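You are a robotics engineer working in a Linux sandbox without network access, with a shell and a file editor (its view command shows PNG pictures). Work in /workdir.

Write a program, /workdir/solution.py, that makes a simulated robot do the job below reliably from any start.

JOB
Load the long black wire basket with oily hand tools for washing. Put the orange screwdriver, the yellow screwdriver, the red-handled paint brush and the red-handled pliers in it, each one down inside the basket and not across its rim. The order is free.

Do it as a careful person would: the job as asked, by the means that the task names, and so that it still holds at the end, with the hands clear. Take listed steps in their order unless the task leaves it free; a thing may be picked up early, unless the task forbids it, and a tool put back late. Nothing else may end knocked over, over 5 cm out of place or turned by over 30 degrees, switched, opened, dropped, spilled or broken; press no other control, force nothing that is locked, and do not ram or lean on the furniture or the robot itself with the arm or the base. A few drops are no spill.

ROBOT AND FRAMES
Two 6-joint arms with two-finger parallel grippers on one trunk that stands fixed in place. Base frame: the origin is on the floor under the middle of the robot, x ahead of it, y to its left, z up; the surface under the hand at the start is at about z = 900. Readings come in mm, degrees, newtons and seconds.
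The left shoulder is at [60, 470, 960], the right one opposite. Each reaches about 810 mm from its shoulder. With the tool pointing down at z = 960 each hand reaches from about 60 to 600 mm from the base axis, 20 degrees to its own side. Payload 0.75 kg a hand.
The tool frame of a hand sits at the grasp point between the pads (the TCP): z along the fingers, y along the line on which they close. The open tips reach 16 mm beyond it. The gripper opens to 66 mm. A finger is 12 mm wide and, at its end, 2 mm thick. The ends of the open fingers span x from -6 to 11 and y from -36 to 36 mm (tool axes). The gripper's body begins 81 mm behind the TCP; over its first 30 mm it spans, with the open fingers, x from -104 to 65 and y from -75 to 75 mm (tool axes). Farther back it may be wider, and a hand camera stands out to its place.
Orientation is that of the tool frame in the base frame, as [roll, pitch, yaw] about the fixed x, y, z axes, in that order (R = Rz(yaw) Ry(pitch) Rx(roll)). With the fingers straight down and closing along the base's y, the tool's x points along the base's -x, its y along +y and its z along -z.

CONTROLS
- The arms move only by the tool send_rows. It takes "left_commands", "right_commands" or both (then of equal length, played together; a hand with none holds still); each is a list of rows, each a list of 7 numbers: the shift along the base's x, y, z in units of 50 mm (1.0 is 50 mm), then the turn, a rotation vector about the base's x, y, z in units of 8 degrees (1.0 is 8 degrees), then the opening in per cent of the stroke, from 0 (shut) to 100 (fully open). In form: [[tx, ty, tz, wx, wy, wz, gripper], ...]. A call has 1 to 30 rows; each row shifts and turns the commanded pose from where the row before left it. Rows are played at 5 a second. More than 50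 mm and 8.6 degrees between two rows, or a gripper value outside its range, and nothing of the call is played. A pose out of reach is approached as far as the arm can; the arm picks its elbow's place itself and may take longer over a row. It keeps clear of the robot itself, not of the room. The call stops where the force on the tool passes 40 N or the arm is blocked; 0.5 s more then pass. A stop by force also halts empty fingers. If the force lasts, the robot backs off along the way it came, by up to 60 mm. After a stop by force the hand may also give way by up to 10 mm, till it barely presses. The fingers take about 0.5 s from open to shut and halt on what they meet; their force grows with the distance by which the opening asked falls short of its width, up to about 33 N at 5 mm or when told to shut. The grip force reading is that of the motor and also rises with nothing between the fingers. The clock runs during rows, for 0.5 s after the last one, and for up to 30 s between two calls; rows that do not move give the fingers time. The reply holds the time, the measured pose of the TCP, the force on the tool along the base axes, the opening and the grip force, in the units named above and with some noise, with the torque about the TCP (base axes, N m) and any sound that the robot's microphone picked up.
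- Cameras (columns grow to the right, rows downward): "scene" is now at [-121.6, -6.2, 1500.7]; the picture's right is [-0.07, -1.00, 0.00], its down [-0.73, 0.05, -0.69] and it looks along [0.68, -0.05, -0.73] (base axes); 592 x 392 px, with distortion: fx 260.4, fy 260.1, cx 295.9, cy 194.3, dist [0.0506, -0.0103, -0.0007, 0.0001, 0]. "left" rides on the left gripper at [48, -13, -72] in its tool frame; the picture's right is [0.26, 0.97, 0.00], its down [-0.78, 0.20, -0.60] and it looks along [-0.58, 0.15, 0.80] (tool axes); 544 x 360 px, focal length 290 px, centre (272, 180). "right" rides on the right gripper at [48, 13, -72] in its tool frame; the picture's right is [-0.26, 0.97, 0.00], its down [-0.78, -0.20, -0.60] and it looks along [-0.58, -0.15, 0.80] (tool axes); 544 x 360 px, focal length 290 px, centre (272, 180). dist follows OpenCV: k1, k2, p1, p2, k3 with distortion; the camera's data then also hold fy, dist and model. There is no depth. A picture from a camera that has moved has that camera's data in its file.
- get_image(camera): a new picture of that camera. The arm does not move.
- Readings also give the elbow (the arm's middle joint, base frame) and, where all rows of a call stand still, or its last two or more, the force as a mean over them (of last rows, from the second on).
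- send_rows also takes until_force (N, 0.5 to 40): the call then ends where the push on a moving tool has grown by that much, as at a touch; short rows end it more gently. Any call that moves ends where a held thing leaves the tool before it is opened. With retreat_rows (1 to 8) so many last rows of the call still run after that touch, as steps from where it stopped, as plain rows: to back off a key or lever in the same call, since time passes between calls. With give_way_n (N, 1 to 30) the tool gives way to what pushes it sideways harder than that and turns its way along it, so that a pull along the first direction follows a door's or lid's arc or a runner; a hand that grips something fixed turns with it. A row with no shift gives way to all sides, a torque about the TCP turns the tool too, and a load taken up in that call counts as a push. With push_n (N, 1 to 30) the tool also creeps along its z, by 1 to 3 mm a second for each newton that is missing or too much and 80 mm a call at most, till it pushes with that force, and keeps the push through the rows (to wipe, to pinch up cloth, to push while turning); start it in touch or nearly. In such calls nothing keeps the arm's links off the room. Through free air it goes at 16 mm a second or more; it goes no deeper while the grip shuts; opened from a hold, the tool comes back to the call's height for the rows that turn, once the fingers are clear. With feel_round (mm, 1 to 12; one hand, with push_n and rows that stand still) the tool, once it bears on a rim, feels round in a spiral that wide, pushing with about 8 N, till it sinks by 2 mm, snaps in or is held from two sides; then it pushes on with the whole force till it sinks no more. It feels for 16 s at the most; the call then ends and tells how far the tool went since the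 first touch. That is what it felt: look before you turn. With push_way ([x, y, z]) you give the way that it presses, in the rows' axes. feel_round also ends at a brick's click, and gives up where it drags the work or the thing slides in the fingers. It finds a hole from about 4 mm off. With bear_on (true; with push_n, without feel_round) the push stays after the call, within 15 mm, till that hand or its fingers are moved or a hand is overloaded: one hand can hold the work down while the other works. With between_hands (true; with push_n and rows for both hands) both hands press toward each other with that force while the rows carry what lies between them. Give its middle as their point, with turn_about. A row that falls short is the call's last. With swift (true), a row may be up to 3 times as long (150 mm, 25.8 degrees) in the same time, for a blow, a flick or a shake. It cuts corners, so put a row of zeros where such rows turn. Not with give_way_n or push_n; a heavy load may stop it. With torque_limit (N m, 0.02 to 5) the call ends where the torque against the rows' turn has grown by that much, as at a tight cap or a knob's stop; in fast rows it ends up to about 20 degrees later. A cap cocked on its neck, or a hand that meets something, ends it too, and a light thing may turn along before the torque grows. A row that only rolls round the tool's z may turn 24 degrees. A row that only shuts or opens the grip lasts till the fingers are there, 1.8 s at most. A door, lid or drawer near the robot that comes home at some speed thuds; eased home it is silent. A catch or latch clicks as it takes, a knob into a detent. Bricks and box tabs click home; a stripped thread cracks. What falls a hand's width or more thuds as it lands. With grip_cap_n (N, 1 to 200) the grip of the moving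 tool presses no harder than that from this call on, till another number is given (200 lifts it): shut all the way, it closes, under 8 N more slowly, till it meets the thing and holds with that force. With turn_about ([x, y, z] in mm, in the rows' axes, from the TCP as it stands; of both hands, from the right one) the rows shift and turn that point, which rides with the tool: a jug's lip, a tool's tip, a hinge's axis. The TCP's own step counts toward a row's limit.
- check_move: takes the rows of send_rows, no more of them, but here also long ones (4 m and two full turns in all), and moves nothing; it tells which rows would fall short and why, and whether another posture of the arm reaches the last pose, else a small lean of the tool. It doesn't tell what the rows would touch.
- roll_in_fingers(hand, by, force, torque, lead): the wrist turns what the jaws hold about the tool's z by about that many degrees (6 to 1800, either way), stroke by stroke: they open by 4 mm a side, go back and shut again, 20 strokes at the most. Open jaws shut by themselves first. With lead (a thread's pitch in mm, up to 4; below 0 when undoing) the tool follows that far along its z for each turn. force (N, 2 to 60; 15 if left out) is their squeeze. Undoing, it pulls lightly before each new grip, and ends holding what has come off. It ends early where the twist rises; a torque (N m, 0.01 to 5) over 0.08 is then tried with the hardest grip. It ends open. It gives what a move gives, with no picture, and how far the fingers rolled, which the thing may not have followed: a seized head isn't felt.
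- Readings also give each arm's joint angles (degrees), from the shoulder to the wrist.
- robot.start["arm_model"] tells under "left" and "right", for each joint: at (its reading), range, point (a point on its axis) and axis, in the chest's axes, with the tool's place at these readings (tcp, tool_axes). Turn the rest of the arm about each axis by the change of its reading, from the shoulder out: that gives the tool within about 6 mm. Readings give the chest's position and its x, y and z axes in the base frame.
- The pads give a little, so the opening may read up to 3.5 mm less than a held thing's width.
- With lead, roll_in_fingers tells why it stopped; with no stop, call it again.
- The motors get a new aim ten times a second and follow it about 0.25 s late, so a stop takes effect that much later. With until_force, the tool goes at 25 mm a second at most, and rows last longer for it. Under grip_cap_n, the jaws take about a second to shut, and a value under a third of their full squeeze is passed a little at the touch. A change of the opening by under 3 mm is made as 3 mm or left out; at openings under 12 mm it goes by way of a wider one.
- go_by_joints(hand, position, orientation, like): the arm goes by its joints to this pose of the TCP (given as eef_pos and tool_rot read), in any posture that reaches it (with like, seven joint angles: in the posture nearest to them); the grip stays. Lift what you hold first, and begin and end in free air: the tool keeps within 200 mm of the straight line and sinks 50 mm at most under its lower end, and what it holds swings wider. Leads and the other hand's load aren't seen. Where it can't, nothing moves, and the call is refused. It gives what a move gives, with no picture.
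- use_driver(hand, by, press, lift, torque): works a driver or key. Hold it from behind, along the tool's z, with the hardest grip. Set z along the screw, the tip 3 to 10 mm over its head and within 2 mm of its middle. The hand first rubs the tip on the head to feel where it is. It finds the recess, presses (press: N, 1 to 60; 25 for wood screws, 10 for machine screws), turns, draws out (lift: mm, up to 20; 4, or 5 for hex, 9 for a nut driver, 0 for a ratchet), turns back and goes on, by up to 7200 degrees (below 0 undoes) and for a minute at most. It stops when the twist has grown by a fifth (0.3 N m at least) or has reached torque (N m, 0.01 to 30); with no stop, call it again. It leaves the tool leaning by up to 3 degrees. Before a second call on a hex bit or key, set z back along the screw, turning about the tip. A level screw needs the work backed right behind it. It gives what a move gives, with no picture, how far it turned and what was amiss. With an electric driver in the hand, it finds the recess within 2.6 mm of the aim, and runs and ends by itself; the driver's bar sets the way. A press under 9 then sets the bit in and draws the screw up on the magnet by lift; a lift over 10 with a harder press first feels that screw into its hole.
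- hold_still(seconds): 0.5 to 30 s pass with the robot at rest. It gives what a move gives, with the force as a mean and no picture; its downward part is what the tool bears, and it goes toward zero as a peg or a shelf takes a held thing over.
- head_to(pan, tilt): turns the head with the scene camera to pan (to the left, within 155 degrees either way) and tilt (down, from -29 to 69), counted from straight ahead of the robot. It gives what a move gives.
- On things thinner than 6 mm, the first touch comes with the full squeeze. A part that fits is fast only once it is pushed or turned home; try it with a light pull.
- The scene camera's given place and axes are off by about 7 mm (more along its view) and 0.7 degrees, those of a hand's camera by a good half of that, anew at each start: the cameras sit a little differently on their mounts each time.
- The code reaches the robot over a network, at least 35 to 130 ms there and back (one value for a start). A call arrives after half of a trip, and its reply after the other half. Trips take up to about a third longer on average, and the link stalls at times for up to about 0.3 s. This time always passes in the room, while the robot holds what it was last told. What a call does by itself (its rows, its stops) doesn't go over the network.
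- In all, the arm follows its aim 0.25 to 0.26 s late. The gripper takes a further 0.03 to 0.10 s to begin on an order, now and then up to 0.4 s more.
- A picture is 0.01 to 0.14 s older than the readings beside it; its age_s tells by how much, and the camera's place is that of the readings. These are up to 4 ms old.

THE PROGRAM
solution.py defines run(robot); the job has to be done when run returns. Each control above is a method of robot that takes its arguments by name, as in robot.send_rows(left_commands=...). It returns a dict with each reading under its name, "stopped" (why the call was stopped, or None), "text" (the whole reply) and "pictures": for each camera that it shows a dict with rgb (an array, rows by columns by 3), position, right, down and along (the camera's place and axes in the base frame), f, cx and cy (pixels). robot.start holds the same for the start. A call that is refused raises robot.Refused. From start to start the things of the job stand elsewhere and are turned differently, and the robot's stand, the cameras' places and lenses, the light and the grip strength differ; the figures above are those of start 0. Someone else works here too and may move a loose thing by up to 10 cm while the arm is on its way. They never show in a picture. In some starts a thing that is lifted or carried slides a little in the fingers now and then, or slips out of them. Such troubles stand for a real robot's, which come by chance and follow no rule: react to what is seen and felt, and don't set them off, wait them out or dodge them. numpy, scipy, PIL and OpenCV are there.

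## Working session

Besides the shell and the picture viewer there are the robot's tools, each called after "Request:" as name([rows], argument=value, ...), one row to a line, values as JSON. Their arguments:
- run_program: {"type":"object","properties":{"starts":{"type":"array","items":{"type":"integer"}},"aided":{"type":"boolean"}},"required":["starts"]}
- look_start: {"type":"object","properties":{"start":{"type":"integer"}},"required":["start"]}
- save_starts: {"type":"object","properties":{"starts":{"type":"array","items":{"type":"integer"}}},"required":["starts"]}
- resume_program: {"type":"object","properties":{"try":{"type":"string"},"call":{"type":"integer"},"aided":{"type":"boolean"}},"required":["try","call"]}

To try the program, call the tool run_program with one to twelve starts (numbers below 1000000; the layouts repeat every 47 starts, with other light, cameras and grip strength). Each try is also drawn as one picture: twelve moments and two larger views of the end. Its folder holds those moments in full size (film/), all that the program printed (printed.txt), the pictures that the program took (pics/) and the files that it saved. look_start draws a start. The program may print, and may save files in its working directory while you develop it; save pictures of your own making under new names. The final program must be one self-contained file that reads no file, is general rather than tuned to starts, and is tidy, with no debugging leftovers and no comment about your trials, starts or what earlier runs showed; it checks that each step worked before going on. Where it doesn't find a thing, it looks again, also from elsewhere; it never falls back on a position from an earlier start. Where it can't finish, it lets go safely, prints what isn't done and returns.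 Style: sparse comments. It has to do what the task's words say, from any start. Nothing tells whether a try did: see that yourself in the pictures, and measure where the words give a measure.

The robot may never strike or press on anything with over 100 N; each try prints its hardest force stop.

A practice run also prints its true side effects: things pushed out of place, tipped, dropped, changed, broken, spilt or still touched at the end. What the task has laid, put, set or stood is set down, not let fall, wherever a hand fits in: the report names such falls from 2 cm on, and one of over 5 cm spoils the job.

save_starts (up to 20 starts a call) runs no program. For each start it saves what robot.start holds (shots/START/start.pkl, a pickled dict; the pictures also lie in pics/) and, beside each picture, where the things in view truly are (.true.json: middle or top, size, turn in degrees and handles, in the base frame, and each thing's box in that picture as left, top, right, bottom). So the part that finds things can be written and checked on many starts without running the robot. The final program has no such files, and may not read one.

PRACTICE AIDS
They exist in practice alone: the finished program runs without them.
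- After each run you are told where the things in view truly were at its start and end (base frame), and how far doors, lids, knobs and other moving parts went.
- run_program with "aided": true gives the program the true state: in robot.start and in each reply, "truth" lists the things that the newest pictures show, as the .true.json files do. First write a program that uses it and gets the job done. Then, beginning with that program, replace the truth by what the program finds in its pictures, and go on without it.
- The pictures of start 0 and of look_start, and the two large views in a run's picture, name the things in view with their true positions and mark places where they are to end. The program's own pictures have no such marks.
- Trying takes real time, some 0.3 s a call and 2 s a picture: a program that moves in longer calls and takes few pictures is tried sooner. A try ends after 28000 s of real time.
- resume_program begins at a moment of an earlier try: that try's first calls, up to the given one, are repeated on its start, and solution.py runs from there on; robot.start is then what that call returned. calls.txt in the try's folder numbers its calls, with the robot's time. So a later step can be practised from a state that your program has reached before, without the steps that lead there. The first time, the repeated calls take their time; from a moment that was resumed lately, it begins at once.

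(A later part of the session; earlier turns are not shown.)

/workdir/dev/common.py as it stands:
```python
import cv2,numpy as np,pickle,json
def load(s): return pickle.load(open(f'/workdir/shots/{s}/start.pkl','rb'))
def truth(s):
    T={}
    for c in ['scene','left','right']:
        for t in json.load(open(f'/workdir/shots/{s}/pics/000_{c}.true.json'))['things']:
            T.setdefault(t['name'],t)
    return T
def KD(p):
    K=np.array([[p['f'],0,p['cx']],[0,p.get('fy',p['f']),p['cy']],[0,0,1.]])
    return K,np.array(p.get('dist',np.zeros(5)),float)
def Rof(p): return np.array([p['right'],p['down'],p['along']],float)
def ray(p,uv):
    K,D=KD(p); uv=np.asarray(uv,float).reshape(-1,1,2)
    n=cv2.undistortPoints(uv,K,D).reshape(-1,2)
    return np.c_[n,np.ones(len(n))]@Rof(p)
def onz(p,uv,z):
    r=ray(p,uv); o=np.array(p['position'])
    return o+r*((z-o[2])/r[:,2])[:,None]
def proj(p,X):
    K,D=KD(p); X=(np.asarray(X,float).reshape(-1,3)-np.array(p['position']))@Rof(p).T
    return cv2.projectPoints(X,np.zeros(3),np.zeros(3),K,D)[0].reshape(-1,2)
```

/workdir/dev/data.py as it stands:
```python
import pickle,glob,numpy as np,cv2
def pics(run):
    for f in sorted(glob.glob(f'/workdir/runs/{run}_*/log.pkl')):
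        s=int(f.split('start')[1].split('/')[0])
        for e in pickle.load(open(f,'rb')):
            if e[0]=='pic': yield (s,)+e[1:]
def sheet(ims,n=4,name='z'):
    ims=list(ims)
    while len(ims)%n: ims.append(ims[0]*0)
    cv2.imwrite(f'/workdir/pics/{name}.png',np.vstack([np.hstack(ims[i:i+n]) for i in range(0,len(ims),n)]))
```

```bash
cd /workdir && cat src/50_basket.py src/60_plan.py
```

```text
# ---------------------------------------------------------------- the basket

HALF_WIDTH, HALF_LENGTH, RIM, FLOOR = 48.5, 183., 1033., 902.  # to the middle of its wires


@dataclass
class Basket:
    centre: np.ndarray
    yaw: float
    score: float = 0.

    @property
    def axes(self):
        return rot_z(self.yaw)

    def local(self, points):
        return (points - self.centre) @ self.axes

    def corners(self, margin=0., heights=(FLOOR, RIM)):
        box = itertools.product((-HALF_WIDTH - margin, HALF_WIDTH + margin), (-HALF_LENGTH - margin, HALF_LENGTH + margin), heights)
        return self.centre + np.array(list(box)) @ self.axes.T

    def wires(self):
        """Middle, direction, crosswise direction, half length and thickness of the long and then the short frame wires."""
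        x, y, _ = self.axes.T
        return [(self.centre + side * out * across + z * UP, along, across, half, thickness)
                for along, across, half, out in ((y, x, HALF_LENGTH, HALF_WIDTH), (x, y, HALF_WIDTH, HALF_LENGTH))
                for z, thickness in ((RIM, 5.), (FLOOR, 3.5)) for side in (-1, 1)]

    def encloses(self, points, margin=0.):
        local = np.abs(self.local(points))
        return (local[..., 0] < HALF_WIDTH + margin) & (local[..., 1] < HALF_LENGTH + margin)

    def grid(self, z, across, along, margin=0.):
        xs, ys = (np.linspace(-half - margin, half + margin, n) for half, n in ((HALF_WIDTH, across), (HALF_LENGTH, along)))
        return self.centre + np.array(list(itertools.product(xs, ys, [z]))) @ self.axes.T

    def clearance(self, points):
        """Least distance of the points from the box round the basket, and from the hooks at its ends."""
        local = np.abs(self.local(points))
        boxes = (HALF_WIDTH + 3, HALF_LENGTH + 3, RIM + 4), (18, HALF_LENGTH + 36, RIM + 13)
        return min(np.linalg.norm(np.maximum(local - box, 0), axis=-1).min() for box in boxes)


def find_basket(view, last=None):
    """Finds the dark box that the mesh makes in the scene picture; gives back the last find unless it has clearly moved."""
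    W, L = HALF_WIDTH + 2, HALF_LENGTH + 2
    hull = np.array([[-W, -L, FLOOR], [-W, L, FLOOR], [-W, L, RIM], [W, L, RIM + 2], [W, -L, RIM + 2], [-W, -L, RIM], [-W, -L, FLOOR]])
    counts = (20, 8, 6, 16, 6, 8)
    points = np.vstack([a + np.linspace(.06, .94, n)[:, None] * (b - a) for a, b, n in zip(hull, hull[1:], counts)])
    along = np.repeat(np.diff(hull, axis=0), counts, 0)

    def best_of(xs, ys, yaws, gap):
        light = cv2.GaussianBlur(view.light, (0, 0), gap / 2)
        centres = np.stack(np.meshgrid(xs, ys, [0.]), -1).reshape(-1, 1, 3)
        best = None
        for yaw in yaws:
            X = centres + points @ rot_z(yaw).T
            uv = view.project(X)
            out = (view.project(X + .01 * along @ rot_z(yaw).T) - uv)[..., ::-1] * [1, -1]
            out *= gap / np.linalg.norm(out, axis=-1, keepdims=True)
            step = np.clip(lookup(light, uv + out) - lookup(light, uv - .7 * out), -.3, .45)
            score = (step * (lookup(view.free, uv + out) > .99)).mean(1) / .45
            if best is None or score.max() > best.score:
                best = Basket(centres[score.argmax(), 0], yaw, score.max())
        return best

    centre, span = (np.array([500, -40]), (220, 300)) if last is None else (last.centre, (130, 130))
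    best = best_of(*(centre[i] + np.arange(-span[i], span[i], 9.) for i in range(2)), np.arange(-30, 31, 3.), 3.)
    for step, gap in ((2.5, 2.), (1., 1.5)):
        near = np.arange(-5, 6) * step
        best = best_of(best.centre[0] + near, best.centre[1] + near, best.yaw + near * .3, gap)
    if last is not None:
        stayed = best_of(last.centre[0] + 2 * near / 5, last.centre[1] + 2 * near / 5, [last.yaw], 1.5)
        if stayed.score > .75 * best.score or best.score < .25:
            return last
    return best


def dark_lines(view, wire, reach, slope, keep):
    """Dark lines that run near a frame wire, each as its strength and two of its pixels."""
    middle, along, across, half, thickness = wire
    t = np.linspace(-half, half, 241)
    t = t[view.sample(view.free, middle + t[:, None] * along + np.linspace(-reach, reach, 9)[:, None, None] * across).max(0) > .5]
    if len(t) < 12:
        return []
    ends = middle + np.outer(t[[0, -1]], along)
    depth, s = (ends - view.place) @ view.axes[:, 2], np.linspace(0, 1, 100)
    t = t[0] + (t[-1] - t[0]) * s * depth[0] / (s * depth[0] + (1 - s) * depth[1])
    points = middle + t[:, None] * along
    pixel = np.linalg.norm(points - view.place, axis=1) / view.f
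    sight = view.place - middle - along * (along @ (view.place - middle))
    slant = length(sight) / max(abs(sight[2]), 1)
    d = np.arange(-reach - slope * half, reach + slope * half, .5)
    at = lambda image, offset: view.sample(image, points[:, None] + (d + slant * offset[:, None])[..., None] * across)
    outer, inner = thickness / 2 + 1.2 * pixel, np.maximum(thickness / 2 - 1.2 * pixel, 0)
    dip = sum(np.clip(at(view.light, side * outer) - at(view.light, side * inner), -.5, .5) for side in (-1, 1))
    dip *= (at(view.free, outer) > .99) & (at(view.free, -outer) > .99)

    pivot, slopes = np.median(t), np.arange(-slope, slope + 1e-6, 1.2 / (t[-1] - t[0]))
    columns = np.arange(len(d)) + np.rint(2 * np.outer(slopes, t - pivot)).astype(int)[..., None]
    lines = dip[np.arange(100)[:, None], columns.clip(0, len(d) - 1)]
    table = lines.mean(1) * length(np.diff(view.project(ends), axis=0)) * (np.abs(d) <= reach)
    found = []
    while len(found) < keep and table.max() > 6:
        i, j = np.unravel_index(table.argmax(), table.shape)
        total = np.cumsum(lines[i, :, j].clip(0))
        span = t[np.searchsorted(total, total[-1] * np.array([.12, .88]))]
        found.append((table[i, j], view.project(middle + np.outer(span, along) + np.outer(d[j] + slopes[i] * (span - pivot), across))))
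        table[:, np.abs(d - d[j]) < 2.5] = 0
    return found


def fit_to_basket(view, basket, prior, spread, search):
    """Shift and turn about the TCP that put the frame wires on dark lines, and the strength of each wire's line."""
    def misfit(view, wire, uv):
        n = np.cross(wire[0] - view.place, wire[1]) @ view.axes
        return np.c_[uv - view.centre, np.full(2, view.f)] @ n / np.hypot(n[0], n[1])

    fix = prior.copy()
    for count, reach, slope, keep, noise in ((4, search, .22, 6, 2.5), (4, 8, .04, 3, 1.5), (8, 5, .03, 1, 1.2)):
        here, *nudged = (view.shifted(f[:3], f[3:], view.hand[0]) for f in fix + np.vstack([np.zeros(6), .1 * np.eye(6)]))
        choices = []
        for i, wire in enumerate(basket.wires()[:count]):
            lines = [(0., np.zeros((6, 6)), np.zeros(6), 0.)]
            for strength, uv in dark_lines(here, wire, reach * (1 if i < 4 else 4), slope, keep):
                r = misfit(here, wire, uv) / noise
                J = np.array([misfit(v, wire, uv) / noise - r for v in nudged]).T * 10
                lines.append((strength, J.T @ J, J.T @ r, r @ r))
            choices.append(lines)
        mixes = np.array(list(itertools.product(*[range(len(c)) for c in choices])))
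        strength, H, g, rest = (sum(np.array([line[k] for line in c])[mixes[:, i]] for i, c in enumerate(choices)) for k in range(4))
        g = g + (fix - prior) / spread ** 2
        steps = -np.linalg.solve(H + np.diag(spread ** -2.), g[..., None])[..., 0]
        best = np.argmax(strength - 3 * (rest + (g * steps).sum(1)))
        fix = fix + steps[best]
    return fix, np.array([c[k][0] for c, k in zip(choices, mixes[best])])


class Clutter:
    """Space over the bench that no picture has shown to be empty."""
    LOW, HIGH, CELL = np.array([320, -860, 910]), np.array([900, 860, 1051]), 10

    def __init__(self):
        self.cells = np.stack(np.meshgrid(*[np.arange(a, b, self.CELL) for a, b in zip(self.LOW, self.HIGH)], indexing='ij'), -1)
        self.full = np.ones(self.cells.shape[:3], bool)

    def carve(self, view, known):
        """Clears what lies in front of plain bench, or of the known things."""
        edges = cv2.morphologyEx(cv2.GaussianBlur(view.light, (0, 0), .8), cv2.MORPH_GRADIENT, np.ones((3, 3)))
        busy = np.max([ramp(edges, .1, .25), ramp(view.hsv[..., 1], .3, .45), ramp(view.hsv[..., 2], 45, 30)], 0).astype(np.float32)
        size = int(30 * view.f / (view.place[2] - BENCH) * .6) | 1
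        for points in known:
            view.cover(busy, points, 0, size)
        plain = (cv2.blur(busy, (size, size)) < .45) * view.free
        self.full &= view.sample(plain, self.cells) < .5
        standing = np.logical_and.accumulate(self.full, 2) & self.full[..., :8].all(2, keepdims=True)
        overhang = distance_transform_edt(~standing, (self.CELL, self.CELL, 2 * self.CELL)) < 55
        self.room = distance_transform_edt(~(self.full & overhang & (self.cells[..., 2] > BENCH + 35)), self.CELL)

    def clearance(self, points):
        index = np.rint((points - self.LOW) / self.CELL).astype(int)
        inside = index.clip(0, np.array(self.full.shape) - 1)
        return np.hypot(self.room[tuple(inside.T)], np.linalg.norm(index - inside, axis=1) * self.CELL)


# ---------------------------------------------------------------- planning

APPROACH, RELEASE = 21., 9.  # how much wider than the handle the fingers open to take it and to let it go


@dataclass
class Hold:
    """A way to hold a tool: the hand's place and axes in the tool's frame."""
    hand: str
    tool: Tool
    place: np.ndarray
    axes: np.ndarray
    width: float
    effort: float = 0.

    def pose(self, sighting):
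        axes = rot_z(sighting.yaw)
        return sighting.point + axes @ self.place, axes @ self.axes

    def above(self, sighting, height):
        """The hand's pose so much above the grip: drawn back along its fingers and, higher up, to where its camera sees more."""
        p, R = self.pose(sighting)
        way = R[:, 2] * height / R[2, 2] + R[:, 0] * [1, 1, 0] * 50 * ramp(height, 60, 165)
        return within_reach(self.hand, p + way, R, 598 if height < 20 else 590)

    def lifted(self, pose, height):
        p, R = pose
        return within_reach(self.hand, p + R[:, 2] * height / R[2, 2], R, 592)

    def load(self):
        return (self.tool.balls - self.place) @ self.axes

    def like(self, other):
        return self.hand == other.hand and length(self.place - other.place) < 11 and length(turn_between(self.axes, other.axes)) < 14


@dataclass
class Drop:
    cost: float
    hover: tuple
    release: tuple


def holds(hand, tool):
    for (x, y, way, width, effort), flip, tilt, lean in itertools.product(tool.grips, (0, 180), range(-33, 45, 11), np.linspace(-1, 1, 5) * tool.lean):
        axes = rot_z(way + flip) @ rot_x(lean) @ rot_y(-tilt) @ DOWN
        lowest = (hand_points(width + APPROACH) @ axes[2]).min()
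        grip = np.array([x, y, 0]) - 2.5 * axes[:, 0]
        place = grip + axes[:, 2] * (-tool.height - lowest - grip[2]) / axes[2, 2]
        yield Hold(hand, tool, place, axes, width, effort + (tilt / 9) ** 2 + 30 * (lean / tool.lean) ** 2 + 3 * max(0, tilt - 22))


def pick_cost(hold, sighting, basket, clutter):
    p, R = hold.pose(sighting)
    if not reachable(hold.hand, p, R, 597) or not all(reachable(hold.hand, *hold.above(sighting, h), 597) for h in (45, 165)):
        return np.inf
    cost = hold.effort + max(0, stretch(hold.hand, p, R) - 560) ** 2 / 20
    down, up = [hold.above(sighting, h) for h in (0, 30, 60, 90, 120)], [hold.lifted((p, R), h) for h in (60, 90, 120)]
    body, load = (np.vstack([p + points @ R.T for p, R in path]) for points, path in ((hand_points(hold.width + APPROACH), down + up), (hold.load(), up)))
    crowding = ramp(clutter.clearance(np.vstack([body, load])), 45, 0) ** 2
    return cost + 100 * crowding.max() + 4 * crowding.sum() + max(0, 22 - basket.clearance(body)) ** 2 / 2 + 200 * (basket.clearance(body) < 3)


def ground(points, side, end):
    """Height of the basket under points given in its own frame, with margins to its walls."""
    x, y = np.abs(points[..., 0]), np.abs(points[..., 1])
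    inside = (x < HALF_WIDTH - 2.5 - side) & (y < HALF_LENGTH - 2.5 - end)
    hook = (x < 28) & (y > HALF_LENGTH - 2.5 - end)
    return np.where(inside, FLOOR + 20, np.where(hook, RIM + 20, RIM + 10))


def plan_drop(hold, basket):
    """The best way to bring the tool low into the basket with the hand clear of its rim, or None."""
    tool, hand = hold.tool, hold.hand
    body = hold.place + hand_points(hold.width + RELEASE) @ hold.axes.T
    slants = np.array([[0, SIDE[hand] * s, 1] for s in (0, .6, 1.2)])
    heights = np.arange(0, 121, 20.)
    found = []
    for heading, pitch, roll in itertools.product((90, -90), range(-40, 41, 10), range(-60, 61, 10)):
        A = rot_z(heading) @ rot_y(pitch) @ rot_x(roll)
        R = basket.axes @ A @ hold.axes
        balls = tool.balls @ A.T
        low, high = (balls - tool.radii[:, None]).min(0), (balls + tool.radii[:, None]).max(0)
        margin = HALF_WIDTH - 2.5 - (high[0] - low[0]) / 2
        if margin < 4 or R[2, 2] > -.45 or not reachable(hand, *within_reach(hand, basket.centre + RIM * UP, R)):
            continue
        xs = np.unique(np.array([0, np.sign(R[0, 2]) * max(0, margin - 20)])) - (low[0] + high[0]) / 2
        ys = np.linspace(-HALF_LENGTH + 30 - low[1], HALF_LENGTH - 30 - high[1], 4)
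        spots, ways = (np.array(a) for a in zip(*itertools.product([(x, y, 0) for x in xs for y in ys], slants)))
        path = spots[:, None, None] + (ways[:, None] * heights[:, None])[:, :, None]
        hand_at, tool_at = path + body @ A.T, path + balls
        z = np.maximum((ground(hand_at, 4, 14) - hand_at[..., 2]).max((1, 2)), (ground(tool_at, 0, 22) + tool.radii - tool_at[..., 2]).max((1, 2)))
        rise = np.maximum(TRAVEL - z - min(low[2], (body @ A[2]).min()), 10)
        release = basket.centre + (spots + z[:, None] * UP + A @ hold.place) @ basket.axes.T
        hover = release + rise[:, None] * ways @ basket.axes.T
        strain = np.maximum(stretch(hand, release, R), stretch(hand, hover, R))
        by_wall = np.where(np.abs(spots[:, :1] + balls[:, 0]) > 27, balls[:, 2] + tool.radii, -999).max(1)
        foot = balls[:, 2].argmin()
        overrun = np.abs(spots[:, 1:2] + balls[foot, 1] + np.sign(A[1, 0]) * (tool.balls[:, 0] - tool.balls[foot, 0])).max(1) - HALF_LENGTH + 15
        cost = (2 * np.maximum(overrun, 0) + z + tool.balance * A[2, 0] - FLOOR + .7 * (z + low[2] - FLOOR) + 2 * np.maximum(0, z + by_wall - RIM + 15)
                + .5 * max(0, 18 - margin) ** 2 + np.maximum(0, strain - 560) ** 2 / 25 + 20 * (1 + R[2, 2]) + 4 * np.abs(ways[:, 1]))
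        found += [Drop(cost[i], (hover[i], R), (release[i], R)) for i in np.flatnonzero((strain < 588) & (z + low[2] < RIM - 25))]
    found.sort(key=lambda drop: drop.cost)
    return next((drop for drop in found if reachable(hand, *drop.hover) and reachable(hand, *drop.release)), None)


def plan_pick(tool, sighting, basket, clutter, failed=()):
    options = [(pick_cost(hold, sighting, basket, clutter) + 60 * sum(map(hold.like, failed)), hold) for hand in SIDE for hold in holds(hand, tool)]
    options.sort(key=lambda option: option[0])
    best, chosen = np.inf, None
    for cost, hold in options[:24]:
        if cost + 100 < best:
            drop = plan_drop(hold, basket)
            total = cost + min(drop.cost if drop else np.inf, 400)
            if total < best:
                best, chosen = total, hold
    return chosen


def plan_relay(hold, origin, basket, clutter, others):
    """A free place on the bench, as near as can be to the front of the basket, to lay the held tool down."""
    front = basket.centre + basket.axes @ [-115, 0, origin.point[2]]
    best, chosen = np.inf, origin
    for share, yaw in itertools.product(np.linspace(0, 1, 9), origin.yaw + np.arange(0, 360, 30)):
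        spot = Sighting(origin.point + share * (front - origin.point), rot_z(yaw))
        points = spot.points(hold.tool)
        crowded = basket.clearance(points) < 30 or any(np.linalg.norm(points[:, None] - other, axis=2).min() < 45 for other in others)
        if not crowded and points[:, 0].min() > min(front[0] - 40, origin.points(hold.tool)[:, 0].min()):
            cost = pick_cost(hold, spot, basket, clutter) + length(spot.point - front)
            if cost < best:
                best, chosen = cost, spot
    return chosen


def plan_look(camera, points, basket):
    """Share of the points that the hand's camera can see at best, and the pose for it."""
    hand, view = camera.arm.hand, camera.first
    free = cv2.erode(view.free, np.ones((41, 41)), borderValue=0)
    middle = points.mean(0) * [1, 1, 0]
    heading = np.degrees(np.arctan2(*(middle - shoulder(hand))[1::-1]))
    spots = middle + np.array(list(itertools.product(range(-150, 31, 30), range(-240, 241, 40), TRAVEL + np.array([30, 70, 110]))))
    found = []
    for tilt, roll in itertools.product((0, 15, 30, 45), range(-150, 151, 20)):
        R = rot_z(heading) @ rot_y(-tilt) @ DOWN @ rot_z(roll)
        places = spots[(stretch(hand, spots, R) < 580) & (spots[:, 2] + (hand_points(66) @ R[2]).min() > TRAVEL)]
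        if len(places):
            rays = points - (places + R @ camera.place)[:, None]
            c = rays @ R @ camera.axes
            seen = lookup(free, c[..., :2] / np.maximum(c[..., 2:], 1) * view.f + view.centre)
            for z in (970, RIM):
                seen *= basket.encloses(points + rays * (np.maximum(z - points[:, 2], 0) / rays[..., 2])[..., None]) == basket.encloses(points)
            found += zip(seen.mean(1) - np.linalg.norm(rays, axis=2).mean(1) / 2000, places, itertools.repeat(R))
    found.sort(key=lambda option: -option[0])
    return next(((share, (p, R)) for share, p, R in found if reachable(hand, p, R)), (-1, None))
```

```bash
cd /workdir && cat src/70_job.py dev/devlib.py
```

```text
# ---------------------------------------------------------------- the job

AREA = np.array([170, -750]), np.array([850, 700])
SAG = np.array([0, 0, -4., 0, 0, 0])
HAND_ERROR = np.array([7, 8, 5, 3.5, 3.5, 4.5])  # how far a hand may be from where it reads: shift and turn
ATTEMPTS = 7


class Moved(Trouble):
    """The tool is no longer where the hand was going."""


class Job:
    def __init__(self, robot):
        self.robot = robot
        self.arms = {hand: Arm(robot, hand) for hand in SIDE}
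        self.cameras = {hand: HandCamera(arm) for hand, arm in self.arms.items()}
        self.clutter = Clutter()
        self.basket = None
        self.offset = np.zeros(3)  # of places in the scene picture from the same places as the hands find them
        self.fixes = 0
        self.stock = {}  # area of each tool's colour inside the basket when that tool was lifted
        self.lifted, self.inside = set(), set()

    def prepare(self):
        self.park()
        view = self.survey()
        for pan, tilt in ((0, 52), (20, 47), (-20, 47), (0, 45)):
            if self.basket.score > .25:
                break
            self.robot.head_to(pan=pan, tilt=tilt)
            self.basket = None
            view = self.survey()
        if self.basket.score <= .25:
            raise Trouble('the basket was not found')
        self.inspect()
        view = view.shifted(-self.offset)
        known = [self.basket.corners(10)] + [s.points(tool) for tool in TOOLS if (s := self.on_bench(view, tool))]
        for picture in (view, *(camera.first for camera in self.cameras.values())):
            self.clutter.carve(picture, known)

    def park(self, but=None):
        for hand, arm in self.arms.items():
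            if hand != but:
                arm.back_out()
                arm.park()

    # Looking

    def survey(self):
        """Takes a scene picture and updates the basket's place."""
        view = View(self.robot.get_image(camera='scene')['pictures']['scene']).shifted(-self.offset)
        for arm in self.arms.values():
            for part in arm.parts():
                view.cover(view.free, part, 0)
        self.basket = find_basket(view, self.basket)
        return view

    def look_at(self, points):
        share, pose, hand = max(((*plan_look(camera, points, self.basket), hand) for hand, camera in self.cameras.items()), key=lambda o: o[0])
        if pose is None:
            raise Trouble('no hand can get a view')
        self.park(but=hand)
        self.arms[hand].set_opening(66)
        self.arms[hand].swing(*pose)
        return self.cameras[hand].look()

    def inspect(self):
        """Looks down into the basket with a hand's camera, which also shows how far off the scene camera is."""
        basket = self.basket
        view = self.look_at(np.vstack([basket.grid(FLOOR + 15, 3, 9, -15), basket.grid(RIM, 2, 9)]))
        spread = HAND_ERROR if self.fixes else HAND_ERROR * [2, 2, 1, 1, 1, 1]
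        fix, wires = fit_to_basket(view, basket, SAG, spread, 32 if self.fixes else 48)
        if wires[:2].min() > 30:
            self.fixes += 1
            step = fix[:3] * [1, 1, 0] / min(self.fixes, 3)
            self.offset += step
            self.basket = replace(basket, centre=basket.centre - step)
            fix[:3] -= step
        view = view.shifted(fix[:3], fix[3:], view.hand[0])
        floor = self.basket.grid(FLOOR + 20, 40, 130, 6)
        cell = 4 * (HALF_WIDTH + 6) * (HALF_LENGTH + 6) / len(floor)
        self.contents = {tool: cell * view.sample(view.paint(tool, floor.mean(0)), floor).sum() for tool in TOOLS}
        return view

    def on_bench(self, view, tool, low=AREA[0], high=AREA[1]):
        """The tool as it lies outside the basket, unless the other tool of its colour fits that place better."""
        view = view.without(self.basket.corners(-4))
        for _ in range(2):
            seen = find_tool(view, tool, low, high)
            if seen is None or seen.match < .2 or seen.score < .15:
                return None
            middle = seen.middle(tool)[:2]
            rivals = [(other, find_tool(view, other, middle - 130, middle + 130)) for other in TOOLS if other is not tool and other.hues == tool.hues]
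            better = [(other, s) for other, s in rivals if s and s.score > seen.score and length(s.middle(other)[:2] - middle) < 75]
            if not better:
                return seen
            view = view.without(better[0][1].points(better[0][0]), 7)
        return None

    def on_rim(self, view, tool):
        reach = np.array([HALF_WIDTH + 90, HALF_LENGTH + 60])
        seen = find_tool(view, tool, self.basket.centre[:2] - reach, self.basket.centre[:2] + reach, level=RIM + 3)
        return seen if seen and seen.match > .6 and seen.seen > .3 and seen.fill > .3 else None

    def search(self, tool):
        """Looks over the bench with the hands' cameras."""
        x, y, _ = self.basket.centre
        for middle in np.array([[x + 130, y], [x - 130, y], [x - 80, y - 330], [x + 130, y - 400], [x - 30, y + 350]]):
            view = self.look_at(np.array([[*(middle + d), BENCH] for d in itertools.product((-70, 0, 70), range(-180, 181, 60))]))
            seen = self.on_bench(view, tool, middle - 260, middle + 260)
            if seen and seen.clear:
                return seen
        return None

    def sight(self, hold, lead, reach, yaws=range(0, 360, 6)):
        view = self.cameras[hold.hand].look()
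        seen = find_tool(view, hold.tool, lead.point[:2] - reach, lead.point[:2] + reach, yaws, lead.level)
        return seen if seen and seen.clear else None

    # Taking a tool

    def approach(self, tool, lead, failed):
        """Brings a hand over the tool, and plans anew as long as things turn out to lie elsewhere."""
        for _ in range(5):
            basket = self.basket
            hold = plan_pick(tool, lead, basket, self.clutter, failed)
            if hold is None:
                raise Trouble('it is out of reach')
            arm = self.arms[hold.hand]
            self.park(but=hold.hand)
            arm.set_opening(66)
            arm.swing(*hold.above(lead, 165))
            self.survey()
            seen = self.sight(hold, lead, 170)
            if seen is None:
                failed.append(hold)
                raise Trouble('it was not seen from above')
            offset = seen.middle(tool) - lead.middle(tool)
            if length(offset) < 35 and abs(wrap(seen.yaw - lead.yaw)) < 20 and self.basket is basket:
                return hold, seen
            lead = replace(seen, point=seen.point - offset * (length(offset) < 35))
        raise Moved('it was seen in a new place each time')

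    def follow_down(self, hold, last, slack):
        seen = self.sight(hold, last, 30, last.yaw + np.arange(-12, 13, 4))
        if seen is None or length(hold.pose(seen)[0] - hold.pose(last)[0]) > slack:
            raise Moved('it is no longer under the hand')
        return seen

    def grasp(self, hold, seen):
        arm = self.arms[hold.hand]
        arm.set_opening(hold.width + APPROACH)
        for height, slack in ((85, 32), (45, 18), (22, 14)):
            arm.way_out = hold.above(seen, 165)
            arm.move(*hold.above(seen, height), step=20 if height > 50 else 10, within=1.5)
            seen = self.follow_down(hold, seen, slack)
        if seen.level > BENCH:
            arm.move(*hold.pose(seen), step=6, within=1.)
        else:
            p, R = hold.above(seen, 12)
            arm.move(p, R, step=6, within=1.)
            arm.way_out = hold.lifted((p, R), 150)
            arm.touch_down(p, R, p[2] - 40)
            self.follow_down(hold, seen, 22)
            if abs(hold.axes[2, 1]) > .05:
                arm.set_opening(hold.width + RELEASE)
                arm.touch_down(arm.p, R, arm.p[2] - 25)
            elif hold.tool.height > 15:
                arm.move(*hold.lifted(arm.pose, 4))
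        start = arm.pose
        arm.set_opening(0)
        arm.set_opening(0)
        if abs(arm.opening - hold.width + 1) > 8:
            raise Trouble(f'the fingers shut to {arm.opening:.0f} mm')
        arm.load = hold.load()
        self.lifted.add(hold.tool)
        arm.follow([hold.lifted(start, h) for h in np.cumsum([4, 6, 8, 10, 12, 15, 18, 20, 22, 22, 22])])
        arm.way_out = None
        return seen

    def check_hold(self, hold):
        """A picture with the held tool blanked out, and the hold as it is now."""
        arm, tool = self.arms[hold.hand], hold.tool
        view = self.cameras[hold.hand].look(empty=False)
        p, R = view.hand
        axes = R @ hold.axes.T
        seen = find_in_hand(view, tool, (p - axes @ hold.place, axes))
        if not arm.holding or seen.match < .4:
            raise Trouble('it is not in the fingers as it was taken')
        for shell in tool.shells:
            view.cover(view.free, seen.point + shell @ seen.axes.T, 0, 5)
        now = replace(hold, place=(p - seen.point) @ seen.axes, axes=seen.axes.T @ R)
        if now.like(hold):
            return view, hold
        arm.load = now.load()
        return view, now

    # Putting it down

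    def descend(self, hold, drop):
        """Lowers the tool into the basket; tells whether basket and hold have stayed as they were, and gives the hold."""
        arm, basket = self.arms[hold.hand], self.basket
        (top, R), (bottom, _) = drop.hover, drop.release
        aim = lambda share: (top + (bottom - top) * share - fix[:3], rotation(-fix[3:]) @ R)
        fix = SAG
        for share, spread in ((0, HAND_ERROR), (.45, HAND_ERROR / 2), (1, HAND_ERROR / 3)):
            self.survey()
            view, now = self.check_hold(hold)
            if now is not hold or self.basket is not basket:
                return False, now
            fix, _ = fit_to_basket(view, basket, fix, spread, 22)
            arm.way_out = aim(0)
            arm.move(*aim(share), step=12, within=1.5)
        self.survey()
        return self.basket is basket, hold

    def put_in(self, hold):
        arm = self.arms[hold.hand]
        _, hold = self.check_hold(hold)
        for _ in range(5):
            drop = plan_drop(hold, self.basket)
            if drop is None or drop.cost > 380:
                raise Trouble('the basket is out of reach with this hold')
            arm.swing(*drop.hover)
            there, hold = self.descend(hold, drop)
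            if there:
                arm.let_go(hold.width + RELEASE)
            arm.back_out()
            if there:
                arm.let_go(66)
                return
        raise Trouble('it could not be brought into the basket')

    def set_down(self, hold, origin):
        arm = self.arms[hold.hand]
        arm.back_out()
        view = self.survey()
        others = [s.points(tool) for tool in TOOLS if tool not in self.inside | {hold.tool} and (s := self.on_bench(view, tool))]
        origin = replace(origin, point=np.r_[origin.point[:2], BENCH + hold.tool.height])
        p, R = hold.pose(plan_relay(hold, origin, self.basket, self.clutter, others))
        p, R = hold.lifted((p, R), BENCH + 22 - arm.lowest(p, R))
        arm.swing(*hold.lifted((p, R), 150))
        arm.way_out = arm.pose
        arm.move(p, R, step=15, within=2.)
        arm.touch_down(p, R, p[2] - 50)
        arm.let_go(hold.width + APPROACH)

    # The whole of it

    def locate(self, tool):
        """Where the tool lies; None if it is down in the basket."""
        self.park()
        lead = self.on_bench(self.survey(), tool)
        if tool in self.lifted or lead is None:
            across = self.on_rim(self.inspect(), tool)
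            if across:
                return across
            if self.contents[tool] > self.stock[tool] + .15 * tool.area:
                return None
        lead = lead or self.search(tool)
        if lead is None and not (tool in self.lifted and self.contents[tool] > .15 * tool.area):
            raise Trouble('it was not found')
        return lead

    def carry(self, tool, lead, failed):
        hold, seen = self.approach(tool, lead, failed)
        arm = self.arms[hold.hand]
        try:
            seen = self.grasp(hold, seen)
            self.put_in(hold)
        except Trouble as trouble:
            if not isinstance(trouble, Moved):
                failed.append(hold)
            if arm.holding:
                self.set_down(hold, seen)
            raise
        finally:
            if arm.grip == 0:
                arm.let_go(max(arm.opening, hold.width) + RELEASE)

    def load(self, tool):
        self.stock[tool] = self.contents[tool]
        failed, trouble = [], None
        for attempt in range(ATTEMPTS + 1):
            try:
                lead = self.locate(tool)
                if lead is None:
                    self.inside.add(tool)
                    return
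                if attempt < ATTEMPTS:
                    self.carry(tool, lead, failed)
            except Trouble as error:
                trouble = error
                print(f'{tool.name}: {trouble}')


def run(robot):
    job = Job(robot)
    try:
        job.prepare()
        for tool in TOOLS:
            job.load(tool)
        job.park()
    except (Trouble, robot.Refused) as trouble:
        print(f'Stopped: {trouble}')
    missing = [tool.name for tool in TOOLS if tool not in job.inside]
    print('Not in the basket: ' + ', '.join(missing) if missing else 'All four tools are in the basket.')


import pickle,time,traceback
np.set_printoptions(precision=1,suppress=True,linewidth=200)
LOG=[];TRUTH={};NOTES=open('notes.txt','w')
TNAME={'pliers':'ring pliers'}
def note(*a): print(*a,file=NOTES,flush=True)
class Spy:
    def __init__(s,robot): s.r=robot; s.start=robot.start; s.Refused=robot.Refused; s.n=0; s.t=0; s.take(robot.start)
    def take(s,r):
        s.t=r.get('t',s.t)
        for t in r.get('truth',[]): TRUTH[t['name']]=dict(t,t=s.t)
    def __getattr__(s,name):
        def call(**k):
            r=getattr(s.r,name)(**k); s.n+=1; s.take(r)
            if name=='get_image': s.pic=r['pictures'][k['camera']]
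            if r.get('stopped'): note('   STOP call',s.n,r['stopped'])
            return r
        return call
def fmt(x):
    if isinstance(x,Sighting): return 'S(%s %.0f seen %.2f m %.2f f %.2f st %.0f sc %.2f)'%(x.point.round(),x.yaw,x.seen,x.match,x.fill,x.strain,x.score)
    if isinstance(x,Hold):
        G=x.axes; return 'H(%s %s t%.0f l%.0f %s)'%(x.hand,x.tool.name[:3],-np.degrees(np.arcsin(G[2,0]/np.hypot(G[2,0],G[2,2]))),np.degrees(np.arcsin(G[2,1])),'+' if G[0,0]>0 else '-')
    if isinstance(x,Drop): return 'D(c%.0f %s->%s z%s)'%(x.cost,x.hover[0].round(),x.release[0].round(),(x.release[1][:,2]*10).round())
    if isinstance(x,Basket): return 'B(%s %.1f %.2f)'%(x.centre[:2].round(),x.yaw,x.score)
    if isinstance(x,(tuple,list)): return ' '.join(map(fmt,x))
    if isinstance(x,View): return ''
    return str(x)
def truth_of(tool):
    t=TRUTH.get(TNAME.get(tool.name,tool.name))
    return t and 'T(%s yaw %.0f tilt %.0f z %s)'%(t['centre'],t['yaw'],t['tilt'],t['foot_top_z'])
CUR={}
def trace(owner,name,extra=None):
    f=getattr(owner,name) if owner else globals()[name]
    def g(*a,**k):
        for x in a:
            if isinstance(x,Hold): CUR['hold']=x
        r=f(*a,**k); note('%3d %4.0fs'%(SPY.n,SPY.t),name,fmt(r) if r is not None else '-',extra(*a) if extra else ''); return r
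    setattr(owner,name,g) if owner else globals().__setitem__(name,g)
_look=HandCamera.look
def _looklog(self,*a,**k):
    v=_look(self,*a,**k); A=self.arm
    LOG.append(dict(kind='hand',n=SPY.n,hand=A.hand,pose=A.pose,opening=A.opening,pic=SPY.pic,truth=dict(TRUTH),shift=self.SHIFTS[self.votes.argmax()],load=A.load.copy(),
                    hold=CUR.get('hold') and (CUR['hold'].tool.name,CUR['hold'].place,CUR['hold'].axes),basket=CUR.get('job') and (CUR['job'].basket.centre,CUR['job'].basket.yaw),by=traceback.extract_stack()[-2].name))
    return v
HandCamera.look=_looklog
_survey=Job.survey
def _surveylog(self,*a,**k):
    CUR['job']=self; b=self.basket; v=_survey(self,*a,**k)
    if b is not self.basket: note('%3d BASKET'%SPY.n,fmt(self.basket),TRUTH.get('mesh basket',{}).get('top'))
    LOG.append(dict(kind='scene',n=SPY.n,pic=SPY.pic,truth=dict(TRUTH),free=v.free>.5)); return v
Job.survey=_surveylog
arm_state=lambda A:'p%s op %.1f F%s'%(A.p.round(),A.opening,A.force.round())
trace(None,'plan_pick',lambda t,s,*a:fmt(s)); trace(Job,'sight'); trace(Arm,'touch_down',lambda A,p,*a:arm_state(A)+' exp %.0f'%(p[2]-12))
trace(Job,'grasp',lambda j,h,*a:arm_state(j.arms[h.hand])); trace(None,'fit_to_basket'); trace(None,'plan_relay'); trace(Job,'on_rim'); trace(Job,'search')
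trace(None,'find_in_hand',lambda v,t,pose:'op %.1f '%CUR['job'].arms[CUR['hold'].hand].opening+'p%s '%v.hand[0].round()+str(truth_of(t)))
trace(Job,'inspect',lambda j:'offset %s contents %s'%(j.offset,[int(x) for x in j.contents.values()])); trace(Job,'locate',lambda j,t:t.name+' '+str(truth_of(t))); trace(Job,'check_hold')
trace(Job,'put_in',lambda j,h,*a:fmt(CUR.get('drop'))+' '+str(truth_of(h.tool)))
_pd=plan_drop
def plan_drop(*a,**k): CUR['drop']=_pd(*a,**k); return CUR['drop']
_print=print
def print(*a,**k):
    _print(*a,**k)
    if not k: note('  PRINT',*a)
_run=run
def run(robot):
    global SPY
    SPY=Spy(robot)
    try: _run(SPY)
    finally: pickle.dump(LOG,open('log.pkl','wb'))
```

```bash
cd /workdir && cat dev/lib.py dev/t_plan.py dev/logsheet.py dev/ed.py; ls runs shots | head -80; cat runs/014_start12/notes.txt | cut -c1-220 | tail -60
```

```text
import sys,glob,time; sys.path.insert(0,'/workdir/dev')
import common
from data import *
for _f in sorted(glob.glob('/workdir/src/[1-7]*.py')): exec(compile(open(_f).read(),_f,'exec'))
np.set_printoptions(precision=1,suppress=True,linewidth=200)
NAME={'orange screwdriver':(ORANGE,-30),'yellow screwdriver':(YELLOW,-36.5),'paint brush':(BRUSH,-35),'ring pliers':(PLIERS,0)}
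def true_pose(T,n):
    t=T[n]
    if n=='ring pliers': return np.array(t['centre'])+rot_z(t['yaw'])@np.array([-2.1,41.2,0]),t['yaw']+105
    return np.array(t['centre'])+rot_z(t['yaw'])[:,0]*NAME[n][1],t['yaw']
class FakeRobot:
    def __init__(s,n): s.start=common.load(n)
    def get_image(s,camera): return {'pictures':{camera:s.pic}}
def draw_tool(im,v,tool,point,yaw,col=(0,255,0),k=1):
    for p in tool.handle+[tool.blade]:
        X=point+np.pad(p,((0,0),(0,1)))@rot_z(yaw).T
        cv2.polylines(im,[np.rint(v.project(X).clip(-2000,2000)*k*8).astype(np.int32)],True,col,1,cv2.LINE_AA,3)
import pickle
BYNAME={t.name:t for t in TOOLS}
def logs(pat):
    for f in sorted(glob.glob(f'/workdir/runs/{pat}*/log.pkl')):
        s=int(f.split('start')[1].split('/')[0])
        for e in pickle.load(open(f,'rb')):
            if isinstance(e,dict): e['start']=s; e['run']=f.split('/')[-2]; yield e
_cams={}
def hand_view(e):
    if e['hand'] not in _cams: _cams[e['hand']]=HandCamera(Arm(FakeRobot(0),e['hand']))
    c=_cams[e['hand']]; c.arm.opening=e['opening']; c.votes=-((c.SHIFTS-e['shift'])**2).sum(1)
    v=c.study(View(e['pic']),False); v.R=v.axes@c.axes.T; return v
def draw_sighting(im,v,tool,f,col=(0,255,0),k=1):
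    for p in tool.handle+[tool.blade]:
        X=f.point+np.pad(outline([p],3.)[0][:,:2],((0,0),(0,1)))@f.axes.T; X=X[(X-v.place)@v.axes[:,2]>10]
        if len(X): cv2.polylines(im,[np.rint(v.project(X).clip(-2000,2000)*k*8).astype(np.int32)],True,col,1,cv2.LINE_AA,3)
exec(open('/workdir/dev/t_clutter.py').read().replace("__name__=='__main__'","0"))
def describe(h):
    G=h.axes; tilt=-np.degrees(np.arcsin(G[2,0]/np.hypot(G[2,0],G[2,2]))); lean=np.degrees(np.arcsin(G[2,1]/1))
    return '%s t%3.0f l%3.0f %s'%(h.hand[0],tilt,lean,'+' if G[0,0]>0 else '-')
def describe_drop(h,d,b):
    if d is None: return 'NONE'
    p,R=d.release; A=R@h.axes.T; o=p-A@h.place; L=b.axes.T@A
    balls=b.local(o+h.tool.balls@A.T)
    return 'c%3.0f z%4.0f com%4.0f low%4.0f pit%3.0f rol%3.0f m%2.0f s%3.0f'%(d.cost,p[2],o[2]+h.tool.balance*A[2,0],(balls[:,2]-h.tool.radii).min(),-np.degrees(np.arcsin(A[2,0])),np.degrees(np.arctan2(A[2,1],A[2,2])),46-(abs(balls[:,0])+h.tool.radii).max(),max(stretch(h.hand,*d.hover),stretch(h.hand,*d.release)))
if __name__=='__main__':
  for s in eval(sys.argv[1]):
    T,b,S,C=world(s)
    for t in TOOLS:
        if len(sys.argv)>2 and t.name[:2] not in sys.argv[2]: continue
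        t0=time.time(); h=plan_pick(t,S[t],b,C); dt=time.time()-t0
        if h is None: print(s,t.name,'NO PICK'); continue
        print('%2d'%s,t.name[:3],describe(h),'pc%3.0f s%3.0f'%(pick_cost(h,S[t],b,C),stretch(h.hand,*h.above(S[t],0))),'|',describe_drop(h,plan_drop(h,b),b),'%.1fs'%dt,flush=True)
import sys,glob,pickle,cv2,numpy as np
sys.path.insert(0,'/workdir/dev'); from data import sheet
ims=[]
for pat,sel in zip(sys.argv[1::2],sys.argv[2::2]):
  L=pickle.load(open(sorted(glob.glob(f'/workdir/runs/{pat}/log.pkl'))[0],'rb')); sel=eval(sel)
  for e in L:
    if not (sel(e) if callable(sel) else e['n'] in sel): continue
    im=e['pic']['rgb'][:,:,::-1]
    if e['kind']=='scene': im=im[50:290,115:478]
    im=cv2.resize(im,(408,270),interpolation=cv2.INTER_AREA); cv2.putText(im,'%s %d %s'%(pat.split('start')[-1],e['n'],e.get('by','')),(4,262),0,.55,(0,255,255),2); ims.append(im)
sheet(ims[:20],4)
def edit(p,*pairs):
    p='/workdir/'+p; s=open(p).read()
    for a,b in pairs:
        assert a in s,(p,a)
        s=s.replace(a,b)
    open(p,'w').write(s)
runs:
002_start1
004_start0
005_start0
006_start0
007_start0
008_start0
009_start0
009_start1
009_start13
009_start3
009_start4
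009_start9
010_start0
010_start12
010_start16
010_start2
010_start20
010_start27
010_start34
010_start5
011_start16
011_start30
012_start0
013_start0
013_start12
013_start13
013_start25
014_start12
014_start47
015_start47
016_start12
017_start47

shots:
0
1
10
11
12
13
14
15
16
17
18
19
2
20
21
22
23
24
25
26
27
28
29
3
30
31
32
33
34
35
4
5
6
7
8
9
246  352s on_rim - 
246  352s locate - yellow screwdriver T([451.0, -36.0, 949.0] yaw 96 tilt 2 z [933.0, 964.0])
248  360s locate S([ 734. -376.  907.] -180 seen 1.00 m 0.84 f 0.59 st 0 sc 1.37) pliers T([762.0, -379.0, 906.0] yaw 73 tilt 0 z [899.0, 914.0])
248  360s plan_pick H(right pli t33 l0 +) S([ 734. -376.  907.] -180 seen 1.00 m 0.84 f 0.59 st 0 sc 1.37)
252  367s sight S([ 711. -366.  905.] -179 seen 1.00 m 0.94 f 0.73 st 1 sc 1.51) 
258  374s sight S([ 712. -372.  908.] -179 seen 0.81 m 0.92 f 0.64 st 1 sc 1.35) 
263  378s sight S([ 710. -376.  909.] -177 seen 0.56 m 0.78 f 0.34 st 0 sc 0.83) 
266  381s sight S([ 717. -376.  909.] -179 seen 0.58 m 0.97 f 0.36 st 1 sc 1.00) 
278  391s touch_down - p[ 718. -376.  918.] op 41.0 F[-29.  -5.  -3.] exp 920
279  391s sight S([ 717. -385.  908.] -171 seen 0.54 m 0.58 f 0.29 st 0 sc 0.46) 
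282  397s grasp S([ 717. -376.  909.] -179 seen 0.58 m 0.97 f 0.36 st 1 sc 1.00) p[ 616. -380. 1074.] op 15.6 F[22.  4.  4.]
283  397s find_in_hand S([ 623. -380. 1062.] -179 seen 0.10 m 0.00 f 0.00 st 0 sc -0.09) op 15.6 p[ 616. -380. 1073.] T([649.0, -387.0, 1024.0] yaw 85 tilt 57 z [926.0, 1121.0])
284  397s plan_relay S([ 571. -246.  907.] -119 seen 0.00 m 0.00 f 0.00 st 0 sc 0.00) 
296  414s touch_down - p[ 568. -250.  925.] op 16.0 F[7. 0. 3.] exp 929
  PRINT pliers: it is not in the fingers as it was taken
304  433s fit_to_basket [-0.9 -0.  -6.3 -1.6 -2.1  0.8] [156.8 216.1 115.8 179.3 111.8  54.4   0.   36. ] 
304  433s inspect  offset [23.7  1.4  0. ] contents [714, 4890, 2044, 4960]
304  433s on_rim - 
307  437s search S([ 565. -230.  905.] -114 seen 1.00 m 0.87 f 0.64 st 0 sc 1.43) 
307  437s locate S([ 565. -230.  905.] -114 seen 1.00 m 0.87 f 0.64 st 0 sc 1.43) pliers T([598.0, -204.0, 906.0] yaw 137 tilt 0 z [899.0, 914.0])
307  437s plan_pick H(right pli t22 l5 +) S([ 565. -230.  905.] -114 seen 1.00 m 0.87 f 0.64 st 0 sc 1.43)
311  443s sight S([ 568. -231.  907.] -114 seen 1.00 m 0.93 f 0.70 st 0 sc 1.50) 
317  450s sight S([ 568. -238.  909.] -115 seen 0.85 m 0.98 f 0.71 st 0 sc 1.41) 
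322  454s sight - 
  PRINT pliers: it is no longer under the hand
328  472s fit_to_basket [-0.4 -0.3 -4.3 -1.7 -1.7  0.7] [169.5 210.4 110.3 171.1 112.7  55.7   0.   36.4] 
328  472s inspect  offset [23.6  1.3  0. ] contents [664, 4972, 2054, 5030]
328  472s on_rim - 
328  472s locate S([ 680. -201.  907.] -79 seen 0.50 m 0.53 f 0.07 st 0 sc 0.35) pliers T([672.0, -153.0, 906.0] yaw 169 tilt 0 z [899.0, 914.0])
328  472s plan_pick - S([ 680. -201.  907.] -79 seen 0.50 m 0.53 f 0.07 st 0 sc 0.35)
  PRINT pliers: it is out of reach
333  489s fit_to_basket [-0.2 -0.8 -4.  -1.8 -1.6  0.7] [168.5 209.3 119.1 177.1 105.7  54.3   0.   32.4] 
333  489s inspect  offset [23.5  1.   0. ] contents [676, 4795, 2066, 4858]
333  489s on_rim - 
333  489s locate S([ 681. -200.  907.] -78 seen 0.50 m 0.52 f 0.06 st 0 sc 0.34) pliers T([672.0, -153.0, 906.0] yaw 169 tilt 0 z [899.0, 914.0])
333  489s plan_pick - S([ 681. -200.  907.] -78 seen 0.50 m 0.52 f 0.06 st 0 sc 0.34)
  PRINT pliers: it is out of reach
338  505s fit_to_basket [ 0.6 -0.4 -3.8 -1.8 -1.3  0.6] [162.8 205.7 118.  174.4 111.   55.8   0.   35.3] 
338  505s inspect  offset [23.7  0.9  0. ] contents [585, 4858, 2032, 4920]
338  505s on_rim - 
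338  505s locate S([ 681. -200.  907.] -79 seen 0.50 m 0.53 f 0.07 st 0 sc 0.34) pliers T([672.0, -153.0, 906.0] yaw 169 tilt 0 z [899.0, 914.0])
338  505s plan_pick - S([ 681. -200.  907.] -79 seen 0.50 m 0.53 f 0.07 st 0 sc 0.34)
  PRINT pliers: it is out of reach
343  521s fit_to_basket [ 0.3  0.1 -3.7 -1.8 -1.4  0.7] [170.5 205.4 127.6 170.1 106.5  55.5   0.   36.5] 
343  521s inspect  offset [23.8  0.9  0. ] contents [706, 4844, 2061, 4913]
343  521s on_rim - 
343  521s locate S([ 680. -200.  907.] -79 seen 0.50 m 0.52 f 0.07 st 0 sc 0.34) pliers T([672.0, -153.0, 906.0] yaw 169 tilt 0 z [899.0, 914.0])
343  521s plan_pick - S([ 680. -200.  907.] -79 seen 0.50 m 0.52 f 0.07 st 0 sc 0.34)
  PRINT pliers: it is out of reach
348  537s fit_to_basket [-0.1 -0.5 -4.1 -1.8 -1.5  0.7] [168.  206.1 125.6 173.9 110.8  56.4   0.   36.3] 
348  537s inspect  offset [23.8  0.7  0. ] contents [631, 4813, 2089, 4858]
348  537s on_rim - 
348  537s locate S([ 681. -201.  907.] -79 seen 0.50 m 0.53 f 0.07 st 0 sc 0.35) pliers T([672.0, -153.0, 906.0] yaw 169 tilt 0 z [899.0, 914.0])
348  537s plan_pick - S([ 681. -201.  907.] -79 seen 0.50 m 0.53 f 0.07 st 0 sc 0.35)
  PRINT pliers: it is out of reach
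353  553s fit_to_basket [ 0.  -0.1 -3.4 -1.9 -1.5  0.7] [172.7 208.6 128.5 170.4 112.3  56.    0.   36.6] 
353  553s inspect  offset [23.8  0.7  0. ] contents [704, 4812, 2092, 4881]
353  553s on_rim - 
353  553s locate S([ 680. -201.  907.] -79 seen 0.50 m 0.53 f 0.07 st 0 sc 0.35) pliers T([672.0, -153.0, 906.0] yaw 169 tilt 0 z [899.0, 914.0])
  PRINT Not in the basket: pliers
```

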